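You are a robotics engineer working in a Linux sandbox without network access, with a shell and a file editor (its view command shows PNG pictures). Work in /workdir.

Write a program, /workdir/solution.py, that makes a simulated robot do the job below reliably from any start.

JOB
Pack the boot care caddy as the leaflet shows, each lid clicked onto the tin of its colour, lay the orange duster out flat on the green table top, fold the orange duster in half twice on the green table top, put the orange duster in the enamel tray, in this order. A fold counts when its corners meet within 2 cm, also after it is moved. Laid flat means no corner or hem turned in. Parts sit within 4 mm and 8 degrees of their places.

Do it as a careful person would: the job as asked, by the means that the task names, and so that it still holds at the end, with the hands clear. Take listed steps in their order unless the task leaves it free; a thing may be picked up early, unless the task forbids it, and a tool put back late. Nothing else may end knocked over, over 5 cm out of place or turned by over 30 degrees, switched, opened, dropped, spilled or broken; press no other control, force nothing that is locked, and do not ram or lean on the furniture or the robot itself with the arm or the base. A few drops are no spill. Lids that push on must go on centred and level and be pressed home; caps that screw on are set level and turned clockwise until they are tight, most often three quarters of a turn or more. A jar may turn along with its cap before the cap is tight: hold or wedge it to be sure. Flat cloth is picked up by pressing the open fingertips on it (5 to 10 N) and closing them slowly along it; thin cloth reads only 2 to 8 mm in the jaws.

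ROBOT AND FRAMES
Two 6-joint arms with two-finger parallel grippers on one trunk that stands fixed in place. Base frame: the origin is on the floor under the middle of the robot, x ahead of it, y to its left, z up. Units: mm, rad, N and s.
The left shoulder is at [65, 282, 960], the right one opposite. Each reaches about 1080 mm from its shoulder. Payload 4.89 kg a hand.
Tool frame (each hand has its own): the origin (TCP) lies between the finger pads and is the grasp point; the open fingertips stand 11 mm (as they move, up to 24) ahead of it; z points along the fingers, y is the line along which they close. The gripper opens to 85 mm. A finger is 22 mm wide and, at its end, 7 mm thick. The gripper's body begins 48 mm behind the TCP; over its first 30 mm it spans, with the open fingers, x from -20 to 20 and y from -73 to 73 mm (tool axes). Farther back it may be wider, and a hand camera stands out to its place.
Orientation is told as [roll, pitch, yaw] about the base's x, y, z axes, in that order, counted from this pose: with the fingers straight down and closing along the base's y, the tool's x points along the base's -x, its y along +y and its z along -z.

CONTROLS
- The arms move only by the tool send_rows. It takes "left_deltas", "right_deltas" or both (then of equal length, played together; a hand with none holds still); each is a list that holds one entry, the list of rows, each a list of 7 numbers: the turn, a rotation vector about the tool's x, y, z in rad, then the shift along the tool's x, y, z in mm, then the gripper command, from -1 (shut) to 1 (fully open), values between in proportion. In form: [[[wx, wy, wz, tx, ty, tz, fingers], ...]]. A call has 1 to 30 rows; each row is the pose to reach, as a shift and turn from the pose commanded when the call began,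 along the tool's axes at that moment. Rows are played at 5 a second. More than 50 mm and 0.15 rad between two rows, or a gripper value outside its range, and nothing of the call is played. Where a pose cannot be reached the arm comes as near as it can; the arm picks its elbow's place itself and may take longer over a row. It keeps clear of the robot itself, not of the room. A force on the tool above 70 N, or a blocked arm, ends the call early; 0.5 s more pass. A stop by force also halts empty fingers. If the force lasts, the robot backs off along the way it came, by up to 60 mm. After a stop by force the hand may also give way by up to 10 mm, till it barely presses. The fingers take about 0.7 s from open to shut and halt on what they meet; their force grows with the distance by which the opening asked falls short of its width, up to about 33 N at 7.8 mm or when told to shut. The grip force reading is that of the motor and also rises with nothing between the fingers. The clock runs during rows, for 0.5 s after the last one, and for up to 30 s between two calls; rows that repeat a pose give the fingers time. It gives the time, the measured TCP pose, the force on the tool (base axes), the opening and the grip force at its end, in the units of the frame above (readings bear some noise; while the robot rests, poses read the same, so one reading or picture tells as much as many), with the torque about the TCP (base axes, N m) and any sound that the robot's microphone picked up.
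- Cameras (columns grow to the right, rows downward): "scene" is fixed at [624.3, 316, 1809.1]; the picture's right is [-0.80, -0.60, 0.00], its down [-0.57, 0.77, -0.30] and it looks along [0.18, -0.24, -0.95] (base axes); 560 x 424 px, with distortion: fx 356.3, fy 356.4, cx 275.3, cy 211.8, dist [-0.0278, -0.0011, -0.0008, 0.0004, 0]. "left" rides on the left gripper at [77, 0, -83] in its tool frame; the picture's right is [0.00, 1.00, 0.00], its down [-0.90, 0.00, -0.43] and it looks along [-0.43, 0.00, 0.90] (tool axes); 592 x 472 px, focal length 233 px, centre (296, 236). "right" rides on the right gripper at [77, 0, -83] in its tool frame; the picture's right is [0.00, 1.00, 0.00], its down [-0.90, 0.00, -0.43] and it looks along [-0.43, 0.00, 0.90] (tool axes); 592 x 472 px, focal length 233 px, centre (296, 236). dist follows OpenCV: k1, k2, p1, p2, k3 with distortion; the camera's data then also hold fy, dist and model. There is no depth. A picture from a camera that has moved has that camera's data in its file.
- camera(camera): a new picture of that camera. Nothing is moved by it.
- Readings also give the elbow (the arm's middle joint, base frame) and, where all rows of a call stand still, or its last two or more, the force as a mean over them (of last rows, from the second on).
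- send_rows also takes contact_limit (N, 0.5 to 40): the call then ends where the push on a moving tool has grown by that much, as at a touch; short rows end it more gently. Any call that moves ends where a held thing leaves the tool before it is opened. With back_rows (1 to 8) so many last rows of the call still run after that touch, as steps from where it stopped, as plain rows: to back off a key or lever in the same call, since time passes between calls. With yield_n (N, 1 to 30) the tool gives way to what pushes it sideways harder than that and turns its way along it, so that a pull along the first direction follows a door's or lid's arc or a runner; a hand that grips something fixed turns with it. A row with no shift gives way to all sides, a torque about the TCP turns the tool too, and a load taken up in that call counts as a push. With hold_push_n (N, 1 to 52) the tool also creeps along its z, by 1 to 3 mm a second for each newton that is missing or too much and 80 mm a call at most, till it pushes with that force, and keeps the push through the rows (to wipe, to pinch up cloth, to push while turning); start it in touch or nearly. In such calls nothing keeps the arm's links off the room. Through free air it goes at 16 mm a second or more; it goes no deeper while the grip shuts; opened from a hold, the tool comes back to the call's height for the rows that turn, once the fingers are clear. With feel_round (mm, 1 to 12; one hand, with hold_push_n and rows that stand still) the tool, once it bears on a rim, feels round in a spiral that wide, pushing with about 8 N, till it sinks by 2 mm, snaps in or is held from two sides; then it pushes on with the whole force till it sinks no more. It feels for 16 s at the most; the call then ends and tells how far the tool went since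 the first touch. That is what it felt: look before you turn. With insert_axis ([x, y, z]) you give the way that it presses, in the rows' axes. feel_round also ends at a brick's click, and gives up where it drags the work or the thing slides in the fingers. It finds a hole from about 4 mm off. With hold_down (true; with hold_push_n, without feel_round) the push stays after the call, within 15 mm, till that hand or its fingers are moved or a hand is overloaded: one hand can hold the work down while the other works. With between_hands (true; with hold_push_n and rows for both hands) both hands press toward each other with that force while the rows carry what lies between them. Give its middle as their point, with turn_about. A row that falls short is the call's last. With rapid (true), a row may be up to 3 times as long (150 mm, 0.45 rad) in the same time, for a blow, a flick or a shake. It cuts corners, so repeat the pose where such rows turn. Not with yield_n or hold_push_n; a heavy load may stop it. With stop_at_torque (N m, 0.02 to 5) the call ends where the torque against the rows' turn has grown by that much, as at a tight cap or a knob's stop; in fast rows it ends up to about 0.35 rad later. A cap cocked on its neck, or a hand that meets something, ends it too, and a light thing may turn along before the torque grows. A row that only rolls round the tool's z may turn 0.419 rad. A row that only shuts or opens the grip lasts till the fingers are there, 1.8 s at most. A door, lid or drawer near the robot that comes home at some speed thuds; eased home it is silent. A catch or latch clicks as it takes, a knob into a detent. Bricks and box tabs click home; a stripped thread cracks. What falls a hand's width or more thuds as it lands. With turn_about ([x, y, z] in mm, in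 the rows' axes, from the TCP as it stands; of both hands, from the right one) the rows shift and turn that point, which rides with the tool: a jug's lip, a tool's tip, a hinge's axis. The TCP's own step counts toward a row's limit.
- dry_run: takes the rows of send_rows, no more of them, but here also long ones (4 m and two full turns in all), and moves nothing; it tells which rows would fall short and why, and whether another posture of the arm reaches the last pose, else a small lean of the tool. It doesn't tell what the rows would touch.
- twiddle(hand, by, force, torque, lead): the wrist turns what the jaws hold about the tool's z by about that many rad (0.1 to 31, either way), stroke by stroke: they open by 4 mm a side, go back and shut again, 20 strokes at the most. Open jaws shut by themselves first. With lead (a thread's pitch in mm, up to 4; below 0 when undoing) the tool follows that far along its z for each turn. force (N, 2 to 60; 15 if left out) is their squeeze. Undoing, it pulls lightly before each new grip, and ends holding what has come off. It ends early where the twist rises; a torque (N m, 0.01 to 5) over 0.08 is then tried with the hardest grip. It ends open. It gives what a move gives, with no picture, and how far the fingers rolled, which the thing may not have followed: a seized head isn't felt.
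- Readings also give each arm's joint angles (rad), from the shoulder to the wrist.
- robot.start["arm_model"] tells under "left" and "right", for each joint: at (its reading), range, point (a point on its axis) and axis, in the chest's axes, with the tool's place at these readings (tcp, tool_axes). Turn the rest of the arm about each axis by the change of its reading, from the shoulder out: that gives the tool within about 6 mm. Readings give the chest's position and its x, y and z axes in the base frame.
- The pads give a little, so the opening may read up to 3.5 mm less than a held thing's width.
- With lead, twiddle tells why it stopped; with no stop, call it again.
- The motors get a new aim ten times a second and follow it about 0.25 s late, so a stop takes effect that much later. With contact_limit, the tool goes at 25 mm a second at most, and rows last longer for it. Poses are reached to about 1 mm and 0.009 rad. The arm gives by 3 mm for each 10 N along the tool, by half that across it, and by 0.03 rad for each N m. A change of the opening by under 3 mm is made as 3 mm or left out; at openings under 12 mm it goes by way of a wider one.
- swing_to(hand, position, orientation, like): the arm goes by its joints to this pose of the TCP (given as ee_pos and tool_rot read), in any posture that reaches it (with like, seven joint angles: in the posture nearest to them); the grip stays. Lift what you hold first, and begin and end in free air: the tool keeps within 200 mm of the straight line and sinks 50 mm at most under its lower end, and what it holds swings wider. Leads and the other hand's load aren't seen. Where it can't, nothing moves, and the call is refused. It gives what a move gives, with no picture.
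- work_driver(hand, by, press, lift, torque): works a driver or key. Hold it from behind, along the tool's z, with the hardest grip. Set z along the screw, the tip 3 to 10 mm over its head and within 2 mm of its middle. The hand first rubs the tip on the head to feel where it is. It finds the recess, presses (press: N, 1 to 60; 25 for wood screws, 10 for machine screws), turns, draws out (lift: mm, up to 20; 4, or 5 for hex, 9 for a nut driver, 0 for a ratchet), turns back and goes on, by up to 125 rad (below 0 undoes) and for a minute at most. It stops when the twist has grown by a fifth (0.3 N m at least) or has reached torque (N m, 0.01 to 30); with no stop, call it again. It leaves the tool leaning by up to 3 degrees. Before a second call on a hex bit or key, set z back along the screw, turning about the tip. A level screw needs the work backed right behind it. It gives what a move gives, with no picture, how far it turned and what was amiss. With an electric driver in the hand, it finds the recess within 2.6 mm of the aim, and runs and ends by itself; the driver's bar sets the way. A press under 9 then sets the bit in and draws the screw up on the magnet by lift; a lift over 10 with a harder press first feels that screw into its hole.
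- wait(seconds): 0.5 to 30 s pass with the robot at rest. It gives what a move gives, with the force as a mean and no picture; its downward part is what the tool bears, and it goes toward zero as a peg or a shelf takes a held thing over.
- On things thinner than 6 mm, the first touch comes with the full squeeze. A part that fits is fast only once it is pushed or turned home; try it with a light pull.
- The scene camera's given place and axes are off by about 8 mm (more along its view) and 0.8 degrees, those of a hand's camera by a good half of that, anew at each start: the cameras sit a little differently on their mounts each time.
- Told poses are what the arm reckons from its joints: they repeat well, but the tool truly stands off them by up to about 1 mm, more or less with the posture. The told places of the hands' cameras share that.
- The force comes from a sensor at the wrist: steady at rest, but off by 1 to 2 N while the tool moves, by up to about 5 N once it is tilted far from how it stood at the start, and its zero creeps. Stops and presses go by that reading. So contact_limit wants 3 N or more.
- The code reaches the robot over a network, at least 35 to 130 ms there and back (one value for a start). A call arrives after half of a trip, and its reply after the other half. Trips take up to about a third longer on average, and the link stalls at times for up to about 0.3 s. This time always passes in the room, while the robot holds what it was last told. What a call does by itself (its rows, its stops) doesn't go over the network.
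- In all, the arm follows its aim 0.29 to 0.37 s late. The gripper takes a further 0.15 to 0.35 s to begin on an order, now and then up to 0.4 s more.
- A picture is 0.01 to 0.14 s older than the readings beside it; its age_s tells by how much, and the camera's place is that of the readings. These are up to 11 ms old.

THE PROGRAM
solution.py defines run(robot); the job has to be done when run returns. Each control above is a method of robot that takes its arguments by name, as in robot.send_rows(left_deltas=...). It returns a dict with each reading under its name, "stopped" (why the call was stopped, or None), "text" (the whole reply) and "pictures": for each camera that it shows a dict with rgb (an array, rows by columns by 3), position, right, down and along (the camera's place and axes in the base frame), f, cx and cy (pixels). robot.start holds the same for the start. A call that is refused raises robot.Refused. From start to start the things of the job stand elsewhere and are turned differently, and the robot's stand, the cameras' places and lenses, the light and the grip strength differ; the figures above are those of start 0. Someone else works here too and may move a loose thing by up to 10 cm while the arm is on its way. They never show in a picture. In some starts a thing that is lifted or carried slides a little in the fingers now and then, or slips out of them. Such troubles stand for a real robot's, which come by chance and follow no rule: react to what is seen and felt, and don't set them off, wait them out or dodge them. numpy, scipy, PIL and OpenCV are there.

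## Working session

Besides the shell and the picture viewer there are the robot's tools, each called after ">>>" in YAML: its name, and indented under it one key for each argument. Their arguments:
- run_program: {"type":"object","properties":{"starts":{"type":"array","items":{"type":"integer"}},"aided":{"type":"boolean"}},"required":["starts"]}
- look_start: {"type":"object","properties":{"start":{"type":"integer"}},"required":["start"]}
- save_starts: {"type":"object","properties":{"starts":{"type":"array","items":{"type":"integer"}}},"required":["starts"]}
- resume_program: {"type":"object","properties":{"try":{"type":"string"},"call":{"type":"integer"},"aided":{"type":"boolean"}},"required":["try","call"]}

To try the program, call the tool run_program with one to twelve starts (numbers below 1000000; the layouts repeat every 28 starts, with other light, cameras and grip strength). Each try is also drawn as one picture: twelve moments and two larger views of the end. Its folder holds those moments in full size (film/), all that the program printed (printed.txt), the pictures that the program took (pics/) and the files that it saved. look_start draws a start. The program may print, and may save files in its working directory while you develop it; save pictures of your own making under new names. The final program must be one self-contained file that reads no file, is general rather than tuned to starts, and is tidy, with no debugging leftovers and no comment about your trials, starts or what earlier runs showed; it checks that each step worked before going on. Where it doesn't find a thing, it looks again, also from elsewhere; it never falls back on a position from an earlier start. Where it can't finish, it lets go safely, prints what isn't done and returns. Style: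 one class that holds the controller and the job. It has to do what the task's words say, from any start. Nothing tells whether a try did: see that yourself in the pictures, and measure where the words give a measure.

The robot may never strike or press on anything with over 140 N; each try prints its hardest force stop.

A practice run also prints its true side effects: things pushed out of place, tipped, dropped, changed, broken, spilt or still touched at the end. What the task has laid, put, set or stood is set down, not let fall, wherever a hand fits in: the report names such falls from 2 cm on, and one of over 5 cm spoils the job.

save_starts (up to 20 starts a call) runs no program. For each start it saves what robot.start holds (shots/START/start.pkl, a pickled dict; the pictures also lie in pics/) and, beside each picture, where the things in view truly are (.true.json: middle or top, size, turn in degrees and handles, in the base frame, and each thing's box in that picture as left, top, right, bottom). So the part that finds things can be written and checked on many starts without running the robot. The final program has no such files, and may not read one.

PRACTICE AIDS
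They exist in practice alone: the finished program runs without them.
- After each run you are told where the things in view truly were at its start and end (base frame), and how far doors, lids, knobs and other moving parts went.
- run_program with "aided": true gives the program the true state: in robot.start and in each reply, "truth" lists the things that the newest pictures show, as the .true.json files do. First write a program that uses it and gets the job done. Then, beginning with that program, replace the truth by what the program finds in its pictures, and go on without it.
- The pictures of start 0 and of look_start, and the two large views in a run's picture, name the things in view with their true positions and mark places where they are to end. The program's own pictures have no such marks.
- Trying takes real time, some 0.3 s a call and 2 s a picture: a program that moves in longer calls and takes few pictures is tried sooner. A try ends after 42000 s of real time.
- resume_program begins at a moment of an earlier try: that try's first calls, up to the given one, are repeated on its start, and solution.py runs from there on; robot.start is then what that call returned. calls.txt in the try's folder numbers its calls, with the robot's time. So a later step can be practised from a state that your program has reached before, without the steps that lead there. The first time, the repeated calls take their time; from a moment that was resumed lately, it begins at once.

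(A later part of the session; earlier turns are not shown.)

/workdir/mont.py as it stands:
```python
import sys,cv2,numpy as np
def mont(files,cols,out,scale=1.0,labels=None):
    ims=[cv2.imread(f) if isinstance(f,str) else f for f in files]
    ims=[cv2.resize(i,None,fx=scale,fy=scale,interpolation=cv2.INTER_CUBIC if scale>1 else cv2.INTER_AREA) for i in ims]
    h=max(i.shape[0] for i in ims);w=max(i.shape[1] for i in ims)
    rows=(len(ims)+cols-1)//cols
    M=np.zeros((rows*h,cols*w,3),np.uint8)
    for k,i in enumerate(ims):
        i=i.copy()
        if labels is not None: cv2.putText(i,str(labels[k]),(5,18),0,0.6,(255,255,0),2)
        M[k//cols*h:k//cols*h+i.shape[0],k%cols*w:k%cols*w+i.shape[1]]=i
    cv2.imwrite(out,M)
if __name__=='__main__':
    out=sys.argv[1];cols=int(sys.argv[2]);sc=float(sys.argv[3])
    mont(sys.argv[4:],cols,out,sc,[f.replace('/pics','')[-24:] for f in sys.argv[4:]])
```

>>> run_program:
  starts: [113,114,115,116,119,121,122,123,124,125,126,133]
  aided: true

```text
start 113: the program ran to its end; ended at 273 s after 165 calls; force stops 0; side effects: none; picture: runs/008_start113/film.png
truly, at the start (base frame, mm): boot care caddy middle [957.0, 293.0, 753.0], turned -122.0 degrees; black polish tin middle [697.0, 294.0, 757.0], turned -1.0 degrees; red polish tin middle [669.0, 92.0, 757.0], turned -62.0 degrees; green polish tin middle [748.0, 166.0, 757.0], turned -89.0 degrees; black shoe brush middle [810.0, 232.0, 757.0], turned -88.0 degrees; yellow shoe brush middle [769.0, 386.0, 757.0], turned -92.0 degrees; leather oil bottle middle [864.0, 10.0, 777.0], turned 19.0 degrees; black tin lid middle [677.0, 193.0, 746.0], turned -95.0 degrees; red tin lid middle [643.0, 383.0, 746.0], turned -79.0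 degrees; green tin lid middle [763.0, -64.0, 746.0], turned -130.0 degrees; orange duster middle [938.0, -393.0, 763.0], its own corners [[994.0, -317.0, 747.0], [1004.0, -378.0, 753.0], [832.0, -404.0, 741.0], [897.0, -298.0, 745.0]], 27% lying open; green table top top [850.0, -260.0, 740.0], turned -90.0 degrees; tray top [727.0, -347.0, 744.0], turned -91.0 degrees; enamel tray middle [727.0, -347.0, 752.0], turned -91.0 degrees
truly, at the end (base frame, mm): boot care caddy middle [958.0, 293.0, 753.0], turned -122.0 degrees; black polish tin middle [1024.0, 359.0, 769.0], turned 9.0 degrees; red polish tin middle [989.0, 302.0, 769.0], turned -41.0 degrees; green polish tin middle [953.0, 243.0, 769.0], turned -80.0 degrees; black shoe brush middle [960.0, 363.0, 769.0], turned 58.0 degrees; yellow shoe brush middle [895.0, 259.0, 769.0], turned -122.0 degrees; leather oil bottle middle [921.0, 193.0, 789.0], turned 78.0 degrees; black tin lid middle [1024.0, 359.0, 783.0], turned -72.0 degrees; red tin lid middle [989.0, 302.0, 783.0], turned -81.0 degrees; green tin lid middle [953.0, 243.0, 783.0], turned -96.0 degrees; orange duster middle [938.0, -393.0, 763.0], its own corners [[994.0, -317.0, 747.0], [1004.0, -378.0, 753.0], [832.0, -404.0, 741.0], [897.0, -298.0, 745.0]], 27% lying open; green table top top [850.0, -260.0, 740.0], turned -90.0 degrees; tray top [727.0, -347.0, 744.0], turned -91.0 degrees; enamel tray middle [727.0, -347.0, 752.0], turned -91.0 degrees
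packed True

start 114: the program ran to its end; ended at 247 s after 156 calls; force stops 0; side effects: none; picture: runs/008_start114/film.png
truly, at the start (base frame, mm): boot care caddy middle [942.0, 282.0, 753.0], turned 109.0 degrees; black polish tin middle [738.0, 312.0, 757.0], turned -85.0 degrees; red polish tin middle [792.0, 214.0, 757.0], turned -20.0 degrees; green polish tin middle [744.0, 393.0, 757.0], turned -94.0 degrees; black shoe brush middle [768.0, 32.0, 757.0], turned -99.0 degrees; yellow shoe brush middle [803.0, 355.0, 757.0], turned -93.0 degrees; leather oil bottle middle [677.0, 49.0, 777.0], turned -119.0 degrees; black tin lid middle [662.0, 130.0, 746.0], turned -9.0 degrees; red tin lid middle [644.0, 373.0, 746.0], turned -20.0 degrees; green tin lid middle [671.0, 235.0, 746.0], turned -93.0 degrees; orange duster middle [952.0, -349.0, 764.0], its own corners [[1026.0, -280.0, 747.0], [1032.0, -348.0, 744.0], [849.0, -342.0, 741.0], [935.0, -259.0, 747.0]], 28% lying open; green table top top [850.0, -260.0, 740.0], turned -90.0 degrees; tray top [740.0, -289.0, 744.0], turned -97.0 degrees; enamel tray middle [740.0, -289.0, 752.0], turned -97.0 degrees
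truly, at the end (base frame, mm): boot care caddy middle [942.0, 282.0, 753.0], turned 109.0 degrees; black polish tin middle [951.0, 188.0, 769.0], turned -97.0 degrees; red polish tin middle [929.0, 252.0, 769.0], turned -20.0 degrees; green polish tin middle [907.0, 317.0, 769.0], turned -105.0 degrees; black shoe brush middle [994.0, 237.0, 769.0], turned -71.0 degrees; yellow shoe brush middle [957.0, 350.0, 769.0], turned 109.0 degrees; leather oil bottle middle [889.0, 372.0, 789.0], turned -143.0 degrees; black tin lid middle [951.0, 188.0, 783.0], turned 3.0 degrees; red tin lid middle [929.0, 252.0, 783.0], turned -55.0 degrees; green tin lid middle [907.0, 317.0, 783.0], turned -116.0 degrees; orange duster middle [952.0, -349.0, 764.0], its own corners [[1026.0, -280.0, 747.0], [1032.0, -348.0, 744.0], [849.0, -342.0, 741.0], [935.0, -259.0, 747.0]], 28% lying open; green table top top [850.0, -260.0, 740.0], turned -90.0 degrees; tray top [740.0, -289.0, 744.0], turned -97.0 degrees; enamel tray middle [740.0, -289.0, 752.0], turned -97.0 degrees
packed True

start 115: the program ran to its end; ended at 261 s after 156 calls; force stops 0; side effects: none; picture: runs/008_start115/film.png
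truly, at the start (base frame, mm): boot care caddy middle [936.0, 190.0, 753.0], turned 76.0 degrees; black polish tin middle [743.0, 296.0, 757.0], turned -90.0 degrees; red polish tin middle [744.0, 192.0, 757.0], turned -102.0 degrees; green polish tin middle [711.0, 374.0, 757.0], turned -86.0 degrees; black shoe brush middle [812.0, 224.0, 757.0], turned -83.0 degrees; yellow shoe brush middle [817.0, 342.0, 757.0], turned -87.0 degrees; leather oil bottle middle [828.0, -19.0, 777.0], turned 43.0 degrees; black tin lid middle [785.0, 71.0, 746.0], turned -173.0 degrees; red tin lid middle [631.0, 355.0, 746.0], turned 164.0 degrees; green tin lid middle [669.0, 270.0, 746.0], turned 100.0 degrees; orange duster middle [950.0, -360.0, 761.0], its own corners [[1054.0, -294.0, 753.0], [1027.0, -343.0, 751.0], [846.0, -359.0, 741.0], [910.0, -263.0, 745.0]], 28% lying open; green table top top [850.0, -260.0, 740.0], turned -90.0 degrees; tray top [717.0, -239.0, 744.0], turned -96.0 degrees; enamel tray middle [717.0, -239.0, 752.0], turned -96.0 degrees; roller wing nut middle [790.0, -725.0, 883.0], turned -90.0 degrees; end collar middle [790.0, -725.0, 866.0], turned -90.0 degrees
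truly, at the end (base frame, mm): boot care caddy middle [937.0, 190.0, 753.0], turned 76.0 degrees; black polish tin middle [894.0, 106.0, 769.0], turned -98.0 degrees; red polish tin middle [909.0, 173.0, 769.0], turned -97.0 degrees; green polish tin middle [926.0, 238.0, 769.0], turned -106.0 degrees; black shoe brush middle [956.0, 123.0, 769.0], turned 76.0 degrees; yellow shoe brush middle [986.0, 243.0, 769.0], turned -104.0 degrees; leather oil bottle middle [940.0, 296.0, 789.0], turned 119.0 degrees; black tin lid middle [894.0, 106.0, 783.0], turned -169.0 degrees; red tin lid middle [909.0, 173.0, 783.0], turned -179.0 degrees; green tin lid middle [926.0, 238.0, 783.0], turned 128.0 degrees; orange duster middle [950.0, -360.0, 761.0], its own corners [[1054.0, -294.0, 753.0], [1027.0, -343.0, 751.0], [846.0, -359.0, 741.0], [910.0, -263.0, 745.0]], 28% lying open; green table top top [850.0, -260.0, 740.0], turned -90.0 degrees; tray top [717.0, -239.0, 744.0], turned -96.0 degrees; enamel tray middle [717.0, -239.0, 752.0], turned -96.0 degrees
packed True

start 116: the program ran to its end; ended at 267 s after 158 calls; force stops 0; side effects: none; picture: runs/008_start116/film.png
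truly, at the start (base frame, mm): boot care caddy middle [916.0, 132.0, 753.0], turned 87.0 degrees; black polish tin middle [765.0, 334.0, 757.0], turned -173.0 degrees; red polish tin middle [763.0, 241.0, 757.0], turned -83.0 degrees; green polish tin middle [778.0, 158.0, 757.0], turned -137.0 degrees; black shoe brush middle [741.0, -23.0, 757.0], turned 156.0 degrees; yellow shoe brush middle [901.0, 368.0, 757.0], turned 121.0 degrees; leather oil bottle middle [699.0, 120.0, 777.0], turned -58.0 degrees; black tin lid middle [628.0, 166.0, 746.0], turned 111.0 degrees; red tin lid middle [666.0, 394.0, 746.0], turned 121.0 degrees; green tin lid middle [635.0, 295.0, 746.0], turned 96.0 degrees; orange duster middle [950.0, -398.0, 762.0], its own corners [[1001.0, -332.0, 754.0], [1018.0, -386.0, 747.0], [838.0, -395.0, 741.0], [915.0, -293.0, 744.0]], 27% lying open; green table top top [850.0, -260.0, 740.0], turned -90.0 degrees; tray top [723.0, -375.0, 744.0], turned -84.0 degrees; enamel tray middle [723.0, -375.0, 752.0], turned -84.0 degrees
truly, at the end (base frame, mm): boot care caddy middle [917.0, 132.0, 753.0], turned 87.0 degrees; black polish tin middle [890.0, 42.0, 769.0], turned 165.0 degrees; red polish tin middle [893.0, 110.0, 769.0], turned -91.0 degrees; green polish tin middle [898.0, 178.0, 769.0], turned -133.0 degrees; black shoe brush middle [948.0, 68.0, 769.0], turned 88.0 degrees; yellow shoe brush middle [956.0, 194.0, 769.0], turned -93.0 degrees; leather oil bottle middle [901.0, 236.0, 789.0], turned -115.0 degrees; black tin lid middle [890.0, 42.0, 783.0], turned 91.0 degrees; red tin lid middle [893.0, 110.0, 783.0], turned 65.0 degrees; green tin lid middle [898.0, 178.0, 783.0], turned 51.0 degrees; orange duster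 middle [950.0, -398.0, 762.0], its own corners [[1001.0, -332.0, 754.0], [1018.0, -386.0, 747.0], [838.0, -395.0, 741.0], [915.0, -293.0, 744.0]], 27% lying open; green table top top [850.0, -260.0, 740.0], turned -90.0 degrees; tray top [723.0, -375.0, 744.0], turned -84.0 degrees; enamel tray middle [723.0, -375.0, 752.0], turned -84.0 degrees
packed True

start 119: the program ran to its end; ended at 279 s after 179 calls; force stops 0; side effects: none; picture: runs/008_start119/film.png
truly, at the start (base frame, mm): boot care caddy middle [920.0, 197.0, 753.0], turned -87.0 degrees; black polish tin middle [727.0, 201.0, 757.0], turned -132.0 degrees; red polish tin middle [748.0, 375.0, 757.0], turned -93.0 degrees; green polish tin middle [731.0, -2.0, 757.0], turned -80.0 degrees; black shoe brush middle [862.0, -13.0, 757.0], turned 97.0 degrees; yellow shoe brush middle [823.0, 370.0, 757.0], turned -90.0 degrees; leather oil bottle middle [808.0, 238.0, 777.0], turned -107.0 degrees; black tin lid middle [721.0, 111.0, 746.0], turned -117.0 degrees; red tin lid middle [656.0, 418.0, 746.0], turned 38.0 degrees; green tin lid middle [696.0, 303.0, 746.0], turned -93.0 degrees; orange duster middle [951.0, -336.0, 763.0], its own corners [[1000.0, -258.0, 744.0], [1024.0, -321.0, 750.0], [863.0, -336.0, 741.0], [894.0, -251.0, 745.0]], 23% lying open; green table top top [850.0, -260.0, 740.0], turned -90.0 degrees; tray top [746.0, -376.0, 744.0], turned -81.0 degrees; enamel tray middle [746.0, -376.0, 752.0], turned -81.0 degrees
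truly, at the end (base frame, mm): boot care caddy middle [920.0, 197.0, 753.0], turned -87.0 degrees; black polish tin middle [938.0, 290.0, 769.0], turned -124.0 degrees; red polish tin middle [941.0, 222.0, 769.0], turned -89.0 degrees; green polish tin middle [945.0, 155.0, 769.0], turned -59.0 degrees; black shoe brush middle [884.0, 254.0, 769.0], turned -87.0 degrees; yellow shoe brush middle [888.0, 132.0, 769.0], turned 93.0 degrees; leather oil bottle middle [947.0, 94.0, 789.0], turned -159.0 degrees; black tin lid middle [938.0, 290.0, 783.0], turned -108.0 degrees; red tin lid middle [941.0, 222.0, 783.0], turned -14.0 degrees; green tin lid middle [945.0, 155.0, 783.0], turned -131.0 degrees; orange duster middle [951.0, -336.0, 763.0], its own corners [[1000.0, -258.0, 744.0], [1024.0, -321.0, 750.0], [863.0, -336.0, 741.0], [894.0, -251.0, 745.0]], 23% lying open; green table top top [850.0, -260.0, 740.0], turned -90.0 degrees; tray top [746.0, -376.0, 744.0], turned -81.0 degrees; enamel tray middle [746.0, -376.0, 752.0], turned -81.0 degrees
solution.py:1000: RuntimeWarning: invalid value encountered in arccos
  return f"err {c-t['centre']} yaw {y:.1f} tilt {np.degrees(np.arccos(pose[1][2,2])):.1f}/{t['tilt']} @{t['call']}"
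packed True

start 121: the program ran to its end; ended at 261 s after 158 calls; force stops 0; side effects: none; picture: runs/008_start121/film.png
truly, at the start (base frame, mm): boot care caddy middle [966.0, 296.0, 753.0], turned -71.0 degrees; black polish tin middle [720.0, 298.0, 757.0], turned -60.0 degrees; red polish tin middle [745.0, 210.0, 757.0], turned -71.0 degrees; green polish tin middle [687.0, 50.0, 757.0], turned 33.0 degrees; black shoe brush middle [826.0, 170.0, 757.0], turned -74.0 degrees; yellow shoe brush middle [798.0, 374.0, 757.0], turned -176.0 degrees; leather oil bottle middle [880.0, -17.0, 777.0], turned -180.0 degrees; black tin lid middle [659.0, 206.0, 746.0], turned -90.0 degrees; red tin lid middle [652.0, 397.0, 746.0], turned -96.0 degrees; green tin lid middle [628.0, 301.0, 746.0], turned 80.0 degrees; orange duster middle [943.0, -376.0, 764.0], its own corners [[1001.0, -310.0, 744.0], [1025.0, -358.0, 745.0], [859.0, -373.0, 759.0], [884.0, -282.0, 746.0]], 28% lying open; green table top top [850.0, -260.0, 740.0], turned -90.0 degrees; tray top [737.0, -313.0, 744.0], turned -79.0 degrees; enamel tray middle [737.0, -313.0, 752.0], turned -79.0 degrees
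truly, at the end (base frame, mm): boot care caddy middle [969.0, 295.0, 753.0], turned -70.0 degrees; black polish tin middle [959.0, 389.0, 769.0], turned -58.0 degrees; red polish tin middle [981.0, 326.0, 769.0], turned -58.0 degrees; green polish tin middle [1004.0, 261.0, 769.0], turned 47.0 degrees; black shoe brush middle [915.0, 342.0, 769.0], turned -70.0 degrees; yellow shoe brush middle [959.0, 223.0, 769.0], turned 110.0 degrees; leather oil bottle middle [1024.0, 205.0, 789.0], turned 171.0 degrees; black tin lid middle [959.0, 389.0, 783.0], turned -88.0 degrees; red tin lid middle [981.0, 326.0, 783.0], turned -130.0 degrees; green tin lid middle [1004.0, 261.0, 783.0], turned 59.0 degrees; orange duster middle [943.0, -376.0, 764.0], its own corners [[1001.0, -310.0, 744.0], [1025.0, -358.0, 745.0], [859.0, -373.0, 759.0], [884.0, -282.0, 746.0]], 28% lying open; green table top top [850.0, -260.0, 740.0], turned -90.0 degrees; tray top [737.0, -313.0, 744.0], turned -79.0 degrees; enamel tray middle [737.0, -313.0, 752.0], turned -79.0 degrees
packed True

start 122: the program ran to its end; ended at 272 s after 158 calls; force stops 0; side effects: none; picture: runs/008_start122/film.png
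truly, at the start (base frame, mm): boot care caddy middle [947.0, 277.0, 753.0], turned -75.0 degrees; black polish tin middle [709.0, 285.0, 757.0], turned -89.0 degrees; red polish tin middle [791.0, 96.0, 757.0], turned -129.0 degrees; green polish tin middle [743.0, 385.0, 757.0], turned -14.0 degrees; black shoe brush middle [791.0, 244.0, 757.0], turned -78.0 degrees; yellow shoe brush middle [821.0, 374.0, 757.0], turned -93.0 degrees; leather oil bottle middle [639.0, 77.0, 777.0], turned 9.0 degrees; black tin lid middle [686.0, 170.0, 746.0], turned 116.0 degrees; red tin lid middle [651.0, 403.0, 746.0], turned -107.0 degrees; green tin lid middle [610.0, 312.0, 746.0], turned -53.0 degrees; orange duster middle [931.0, -355.0, 761.0], its own corners [[1006.0, -292.0, 746.0], [1015.0, -375.0, 744.0], [841.0, -338.0, 758.0], [913.0, -240.0, 744.0]], 31% lying open; green table top top [850.0, -260.0, 740.0], turned -90.0 degrees; tray top [754.0, -398.0, 744.0], turned -92.0 degrees; enamel tray middle [754.0, -398.0, 752.0], turned -92.0 degrees
truly, at the end (base frame, mm): boot care caddy middle [947.0, 273.0, 753.0], turned -77.0 degrees; black polish tin middle [948.0, 368.0, 769.0], turned -83.0 degrees; red polish tin middle [963.0, 301.0, 769.0], turned -122.0 degrees; green polish tin middle [979.0, 234.0, 769.0], turned -28.0 degrees; black shoe brush middle [900.0, 326.0, 769.0], turned -77.0 degrees; yellow shoe brush middle [928.0, 202.0, 769.0], turned 103.0 degrees; leather oil bottle middle [990.0, 178.0, 789.0], turned -20.0 degrees; black tin lid middle [948.0, 368.0, 783.0], turned 135.0 degrees; red tin lid middle [963.0, 301.0, 783.0], turned -147.0 degrees; green tin lid middle [979.0, 234.0, 783.0], turned -83.0 degrees; orange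 duster middle [931.0, -355.0, 761.0], its own corners [[1006.0, -292.0, 746.0], [1015.0, -375.0, 744.0], [841.0, -338.0, 758.0], [913.0, -240.0, 744.0]], 31% lying open; green table top top [850.0, -260.0, 740.0], turned -90.0 degrees; tray top [754.0, -398.0, 744.0], turned -92.0 degrees; enamel tray middle [754.0, -398.0, 752.0], turned -92.0 degrees
solution.py:1000: RuntimeWarning: invalid value encountered in arccos
  return f"err {c-t['centre']} yaw {y:.1f} tilt {np.degrees(np.arccos(pose[1][2,2])):.1f}/{t['tilt']} @{t['call']}"
packed True

start 123: the program ran to its end; ended at 261 s after 158 calls; force stops 0; side effects: none; picture: runs/008_start123/film.png
truly, at the start (base frame, mm): boot care caddy middle [917.0, 186.0, 753.0], turned -92.0 degrees; black polish tin middle [770.0, -8.0, 757.0], turned -104.0 degrees; red polish tin middle [668.0, 138.0, 757.0], turned -89.0 degrees; green polish tin middle [753.0, 159.0, 757.0], turned -52.0 degrees; black shoe brush middle [784.0, 324.0, 757.0], turned 172.0 degrees; yellow shoe brush middle [803.0, 402.0, 757.0], turned -33.0 degrees; leather oil bottle middle [649.0, -70.0, 777.0], turned -125.0 degrees; black tin lid middle [649.0, 217.0, 746.0], turned -9.0 degrees; red tin lid middle [648.0, 375.0, 746.0], turned -104.0 degrees; green tin lid middle [659.0, 293.0, 746.0], turned -90.0 degrees; orange duster middle [940.0, -324.0, 765.0], its own corners [[1007.0, -254.0, 744.0], [1019.0, -316.0, 749.0], [845.0, -329.0, 741.0], [915.0, -247.0, 748.0]], 25% lying open; green table top top [850.0, -260.0, 740.0], turned -90.0 degrees; tray top [739.0, -307.0, 744.0], turned -99.0 degrees; enamel tray middle [739.0, -307.0, 752.0], turned -99.0 degrees
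truly, at the end (base frame, mm): boot care caddy middle [918.0, 186.0, 753.0], turned -92.0 degrees; black polish tin middle [944.0, 277.0, 769.0], turned -77.0 degrees; red polish tin middle [941.0, 209.0, 769.0], turned -86.0 degrees; green polish tin middle [938.0, 141.0, 769.0], turned -49.0 degrees; black shoe brush middle [886.0, 249.0, 769.0], turned 88.0 degrees; yellow shoe brush middle [881.0, 123.0, 769.0], turned -92.0 degrees; leather oil bottle middle [936.0, 83.0, 789.0], turned -169.0 degrees; black tin lid middle [944.0, 277.0, 783.0], turned -42.0 degrees; red tin lid middle [941.0, 209.0, 783.0], turned -125.0 degrees; green tin lid middle [938.0, 141.0, 783.0], turned -134.0 degrees; orange duster middle [940.0, -324.0, 765.0], its own corners [[1007.0, -254.0, 744.0], [1019.0, -316.0, 749.0], [845.0, -329.0, 741.0], [915.0, -247.0, 748.0]], 25% lying open; green table top top [850.0, -260.0, 740.0], turned -90.0 degrees; tray top [739.0, -307.0, 744.0], turned -99.0 degrees; enamel tray middle [739.0, -307.0, 752.0], turned -99.0 degrees
solution.py:1000: RuntimeWarning: invalid value encountered in arccos
  return f"err {c-t['centre']} yaw {y:.1f} tilt {np.degrees(np.arccos(pose[1][2,2])):.1f}/{t['tilt']} @{t['call']}"
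packed True

start 124: the program ran to its end; ended at 258 s after 158 calls; force stops 0; side effects: none; picture: runs/008_start124/film.png
truly, at the start (base frame, mm): boot care caddy middle [952.0, 210.0, 753.0], turned 72.0 degrees; black polish tin middle [745.0, 336.0, 757.0], turned -90.0 degrees; red polish tin middle [758.0, 46.0, 757.0], turned 51.0 degrees; green polish tin middle [739.0, 212.0, 757.0], turned -144.0 degrees; black shoe brush middle [816.0, 220.0, 757.0], turned -89.0 degrees; yellow shoe brush middle [822.0, 380.0, 757.0], turned -81.0 degrees; leather oil bottle middle [661.0, 50.0, 777.0], turned -25.0 degrees; black tin lid middle [651.0, 150.0, 746.0], turned -113.0 degrees; red tin lid middle [664.0, 396.0, 746.0], turned -96.0 degrees; green tin lid middle [647.0, 273.0, 746.0], turned -76.0 degrees; orange duster middle [955.0, -353.0, 763.0], its own corners [[993.0, -283.0, 746.0], [1030.0, -337.0, 752.0], [859.0, -375.0, 741.0], [897.0, -260.0, 745.0]], 27% lying open; green table top top [850.0, -260.0, 740.0], turned -90.0 degrees; tray top [731.0, -286.0, 744.0], turned -80.0 degrees; enamel tray middle [731.0, -286.0, 752.0], turned -80.0 degrees
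truly, at the end (base frame, mm): boot care caddy middle [953.0, 210.0, 753.0], turned 72.0 degrees; black polish tin middle [903.0, 129.0, 769.0], turned -102.0 degrees; red polish tin middle [925.0, 194.0, 769.0], turned 65.0 degrees; green polish tin middle [946.0, 258.0, 769.0], turned -133.0 degrees; black shoe brush middle [965.0, 140.0, 769.0], turned 72.0 degrees; yellow shoe brush middle [1004.0, 259.0, 769.0], turned 73.0 degrees; leather oil bottle middle [964.0, 314.0, 789.0], turned 47.0 degrees; black tin lid middle [903.0, 129.0, 783.0], turned -113.0 degrees; red tin lid middle [925.0, 194.0, 783.0], turned -84.0 degrees; green tin lid middle [946.0, 258.0, 783.0], turned -53.0 degrees; orange duster middle [955.0, -353.0, 763.0], its own corners [[993.0, -283.0, 746.0], [1030.0, -337.0, 752.0], [859.0, -375.0, 741.0], [897.0, -260.0, 745.0]], 27% lying open; green table top top [850.0, -260.0, 740.0], turned -90.0 degrees; tray top [731.0, -286.0, 744.0], turned -80.0 degrees; enamel tray middle [731.0, -286.0, 752.0], turned -80.0 degrees
packed True

start 125: the program ran to its end; ended at 269 s after 158 calls; force stops 0; side effects: none; picture: runs/008_start125/film.png
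truly, at the start (base frame, mm): boot care caddy middle [950.0, 309.0, 753.0], turned 76.0 degrees; black polish tin middle [739.0, 356.0, 757.0], turned -89.0 degrees; red polish tin middle [731.0, 253.0, 757.0], turned -117.0 degrees; green polish tin middle [732.0, 428.0, 757.0], turned 4.0 degrees; black shoe brush middle [810.0, 273.0, 757.0], turned 73.0 degrees; yellow shoe brush middle [824.0, 428.0, 757.0], turned -83.0 degrees; leather oil bottle middle [766.0, 38.0, 777.0], turned -145.0 degrees; black tin lid middle [648.0, 254.0, 746.0], turned 81.0 degrees; red tin lid middle [655.0, 366.0, 746.0], turned -81.0 degrees; green tin lid middle [861.0, 40.0, 746.0], turned -58.0 degrees; orange duster middle [942.0, -294.0, 763.0], its own corners [[988.0, -219.0, 757.0], [1025.0, -271.0, 749.0], [842.0, -317.0, 741.0], [896.0, -195.0, 745.0]], 28% lying open; green table top top [850.0, -210.0, 740.0], turned -90.0 degrees; tray top [727.0, -242.0, 744.0], turned -91.0 degrees; enamel tray middle [727.0, -242.0, 752.0], turned -91.0 degrees; rusty toothed disc middle [880.0, -540.0, 746.0], turned -90.0 degrees; roller wing nut middle [790.0, -675.0, 883.0], turned -90.0 degrees
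truly, at the end (base frame, mm): boot care caddy middle [957.0, 307.0, 753.0], turned 76.0 degrees; black polish tin middle [913.0, 223.0, 769.0], turned -53.0 degrees; red polish tin middle [929.0, 288.0, 769.0], turned -112.0 degrees; green polish tin middle [946.0, 355.0, 769.0], turned -3.0 degrees; black shoe brush middle [975.0, 236.0, 769.0], turned 77.0 degrees; yellow shoe brush middle [1005.0, 359.0, 769.0], turned -103.0 degrees; leather oil bottle middle [959.0, 412.0, 789.0], turned -67.0 degrees; black tin lid middle [913.0, 223.0, 783.0], turned 97.0 degrees; red tin lid middle [929.0, 288.0, 783.0], turned -68.0 degrees; green tin lid middle [946.0, 355.0, 783.0], turned 0.0 degrees; orange duster middle [942.0, -294.0, 763.0], its own corners [[988.0, -219.0, 757.0], [1025.0, -271.0, 749.0], [842.0, -317.0, 741.0], [896.0, -195.0, 745.0]], 28% lying open; green table top top [850.0, -210.0, 740.0], turned -90.0 degrees; tray top [727.0, -242.0, 744.0], turned -91.0 degrees; enamel tray middle [727.0, -242.0, 752.0], turned -91.0 degrees; roller wing nut middle [790.0, -675.0, 883.0], turned -90.0 degrees; end collar middle [790.0, -675.0, 866.0], turned -90.0 degrees
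solution.py:1000: RuntimeWarning: invalid value encountered in arccos
  return f"err {c-t['centre']} yaw {y:.1f} tilt {np.degrees(np.arccos(pose[1][2,2])):.1f}/{t['tilt']} @{t['call']}"
packed True

start 126: the program ran to its end; ended at 275 s after 174 calls; force stops 0; side effects: none; picture: runs/008_start126/film.png
truly, at the start (base frame, mm): boot care caddy middle [928.0, 141.0, 753.0], turned 104.0 degrees; black polish tin middle [721.0, 298.0, 757.0], turned 11.0 degrees; red polish tin middle [651.0, 220.0, 757.0], turned -103.0 degrees; green polish tin middle [751.0, 393.0, 757.0], turned -97.0 degrees; black shoe brush middle [749.0, 178.0, 757.0], turned -101.0 degrees; yellow shoe brush middle [862.0, 367.0, 757.0], turned -79.0 degrees; leather oil bottle middle [796.0, 82.0, 777.0], turned 53.0 degrees; black tin lid middle [649.0, 427.0, 746.0], turned -14.0 degrees; red tin lid middle [637.0, 298.0, 746.0], turned -176.0 degrees; green tin lid middle [675.0, 57.0, 746.0], turned -166.0 degrees; orange duster middle [956.0, -359.0, 762.0], its own corners [[1018.0, -285.0, 744.0], [1033.0, -343.0, 749.0], [842.0, -368.0, 741.0], [925.0, -268.0, 747.0]], 26% lying open; green table top top [850.0, -260.0, 740.0], turned -90.0 degrees; tray top [745.0, -221.0, 744.0], turned -105.0 degrees; enamel tray middle [745.0, -221.0, 752.0], turned -105.0 degrees
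truly, at the end (base frame, mm): boot care caddy middle [934.0, 139.0, 753.0], turned 105.0 degrees; black polish tin middle [935.0, 45.0, 769.0], turned -5.0 degrees; red polish tin middle [919.0, 109.0, 769.0], turned -117.0 degrees; green polish tin middle [902.0, 176.0, 769.0], turned -114.0 degrees; black shoe brush middle [984.0, 86.0, 769.0], turned 105.0 degrees; yellow shoe brush middle [953.0, 208.0, 769.0], turned -75.0 degrees; leather oil bottle middle [887.0, 233.0, 789.0], turned 13.0 degrees; black tin lid middle [935.0, 45.0, 783.0], turned -41.0 degrees; red tin lid middle [919.0, 109.0, 783.0], turned 157.0 degrees; green tin lid middle [902.0, 176.0, 783.0], turned -164.0 degrees; orange duster middle [956.0, -359.0, 762.0], its own corners [[1018.0, -285.0, 744.0], [1033.0, -343.0, 749.0], [842.0, -368.0, 741.0], [925.0, -268.0, 747.0]], 26% lying open; green table top top [850.0, -260.0, 740.0], turned -90.0 degrees; tray top [745.0, -221.0, 744.0], turned -105.0 degrees; enamel tray middle [745.0, -221.0, 752.0], turned -105.0 degrees
packed True

start 133: the program ran to its end; ended at 248 s after 158 calls; force stops 0; side effects: none; picture: runs/008_start133/film.png
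truly, at the start (base frame, mm): boot care caddy middle [971.0, 293.0, 753.0], turned 71.0 degrees; black polish tin middle [813.0, 226.0, 757.0], turned 80.0 degrees; red polish tin middle [762.0, -12.0, 757.0], turned 163.0 degrees; green polish tin middle [727.0, 379.0, 757.0], turned -102.0 degrees; black shoe brush middle [641.0, 356.0, 757.0], turned 73.0 degrees; yellow shoe brush middle [972.0, 17.0, 757.0], turned -15.0 degrees; leather oil bottle middle [859.0, 8.0, 777.0], turned -105.0 degrees; black tin lid middle [740.0, 129.0, 746.0], turned -80.0 degrees; red tin lid middle [646.0, 207.0, 746.0], turned -174.0 degrees; green tin lid middle [820.0, 318.0, 746.0], turned -91.0 degrees; orange duster middle [937.0, -371.0, 763.0], its own corners [[977.0, -300.0, 744.0], [1018.0, -361.0, 750.0], [834.0, -388.0, 741.0], [888.0, -286.0, 745.0]], 25% lying open; green table top top [850.0, -260.0, 740.0], turned -90.0 degrees; tray top [728.0, -339.0, 744.0], turned -95.0 degrees; enamel tray middle [728.0, -339.0, 752.0], turned -95.0 degrees
truly, at the end (base frame, mm): boot care caddy middle [970.0, 293.0, 753.0], turned 72.0 degrees; black polish tin middle [920.0, 212.0, 769.0], turned 80.0 degrees; red polish tin middle [941.0, 277.0, 769.0], turned -172.0 degrees; green polish tin middle [961.0, 342.0, 769.0], turned -116.0 degrees; black shoe brush middle [982.0, 222.0, 769.0], turned 72.0 degrees; yellow shoe brush middle [1025.0, 342.0, 769.0], turned 71.0 degrees; leather oil bottle middle [981.0, 398.0, 789.0], turned -33.0 degrees; black tin lid middle [920.0, 212.0, 783.0], turned -56.0 degrees; red tin lid middle [941.0, 277.0, 783.0], turned -138.0 degrees; green tin lid middle [961.0, 342.0, 783.0], turned -68.0 degrees; orange duster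 middle [937.0, -371.0, 763.0], its own corners [[977.0, -300.0, 744.0], [1018.0, -361.0, 750.0], [834.0, -388.0, 741.0], [888.0, -286.0, 745.0]], 25% lying open; green table top top [850.0, -260.0, 740.0], turned -90.0 degrees; tray top [728.0, -339.0, 744.0], turned -95.0 degrees; enamel tray middle [728.0, -339.0, 752.0], turned -95.0 degrees
packed True
```

```bash
cd /workdir; for s in 113 114 115 116 119 121 122 123 124 125 126 133; do echo == $s; grep -c TOOK runs/008_start$s/dbg.txt; grep 'felt\|MISSING\|None\|heard\|left the\|slid' runs/008_start$s/dbg.txt | grep -v 'heard: snap$' | cut -c1-250; done; grep -h 'SITS' runs/008_start*/dbg.txt | cut -d' ' -f5- | sed 's/.*SITS//' | sort | cut -c1-100 | awk '{k=$1 $2; n[k]++; if(n[k]<=12) print}' | cut -c1-90 | column -c 200 | head -60
```

```text
== 113
9
== 114
9
== 115
9
== 116
9
 48 t=90 r=202 felt green tin [-1.5  0.   0.4] F [ 0.7 -0.4  1.8] w 50.0
== 119
9
== 121
9
 48 t=90 r=207 felt green tin [ 0.9 -0.1  1. ] F [-0.1  0.2  1.1] w 50.1
== 122
9
 48 t=102 r=261 felt green tin [-2.8 -5.8  0.6] F [ 5.5 -1.1  7. ] w 49.6
== 123
9
 48 t=88 r=176 felt green tin [-1.   0.9  0.4] F [ 0.2 -0.7  1.3] w 49.5
== 124
9
 48 t=85 r=195 felt green tin [ 0.   0.2 -0.2] F [-0.2  0.2  0.5] w 49.5
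== 125
9
 20 t=61 r=155 felt black tin [ 5.2 -2.7 -2.5] F [0.7 4.5 7.6] w 49.5
== 126
10
 20 t=46 r=121 felt black tin [ 0.9 -0.2  1.1] F [0.5 0.1 0.4] w 49.7
 36 t=72 r=185 felt red tin [ 1.5 -0.8 -0.2] F [0.  0.1 0.9] w 49.7
   [47 t=87.5] stopped in row 4 (left hand): the held thing left the tool; the commanded pose is now the measured one
== 133
9
 20 t=45 r=112 felt black tin [0.  0.3 0.4] F [-0.3  0.4  0.4] w 49.7bash: column: command not found
```

```bash
cd /workdir; python3 mont.py v/a.png 4 0.8 $(for s in 113 114 115 116 119 121 122 123 124 125 126 133; do ls runs/008_start$s/pics/*right.png | tail -1; done); grep -h 'on lid\|pressed' runs/008_start11[349]/dbg.txt | cut -c1-120
```

```text
 74 t=127 r=282 on lid black lid [ 0.2 -0.1 -0.3] F [ 0.1 -0.1  0.8] w 0.0
 75 t=130 r=288 pressed black lid [ 0.9 -0.5 -2.7] F [-9.1  2.6 50.5] w 0.0
 92 t=156 r=354 on lid red lid [-0.1  0.3 -0.5] F [ 0.1  0.2 -0.4] w 0.0
 93 t=159 r=362 pressed red lid [ 0.5  0.7 -2.8] F [-10.1   1.   50.5] w 0.0
110 t=186 r=430 on lid green lid [ 0.3 -0.6 -0.6] F [0.  0.6 0.7] w 0.0
111 t=188 r=440 pressed green lid [ 0.6 -0.7 -2.8] F [-10.8  -0.3  52.1] w 0.0
 65 t=107 r=225 on lid black lid [-0.4 -0.3 -0.8] F [0.6 0.  0.7] w 0.0
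 66 t=109 r=233 pressed black lid [ 0.  -0.8 -3.5] F [-7.   1.8 51.3] w 0.0
 83 t=134 r=289 on lid red lid [ 0.  -0.7 -1.3] F [ 0.6 -0.4  1.3] w 0.0
 84 t=136 r=298 pressed red lid [ 0.1 -0.5 -3.2] F [-12.6   1.8  51.4] w 0.0
101 t=160 r=356 on lid green lid [ 0.3  0.5 -1.2] F [-0.1 -0.2  0.5] w 0.0
102 t=163 r=364 pressed green lid [ 0.6  0.2 -3.4] F [-9.  -0.1 51.5] w 0.0
 88 t=138 r=299 on lid black lid [ 0.1 -0.5 -1.3] F [-0.7 -0.1  0.7] w 0.0
 89 t=140 r=305 pressed black lid [ 0.7 -0.4 -3.5] F [-8.1  0.5 51.8] w 0.0
106 t=164 r=361 on lid red lid [ 0.3 -0.3 -1.5] F [-0.1 -0.3  1.1] w 0.0
107 t=166 r=369 pressed red lid [ 1.  -0.3 -3.5] F [-9.   0.1 51.7] w 0.0
124 t=191 r=433 on lid green lid [ 0.1  0.3 -1.1] F [ 0.1 -0.3  2.1] w 0.0
125 t=194 r=440 pressed green lid [ 0.3 -0.1 -3.3] F [-7.6  1.9 51.4] w 0.0
```

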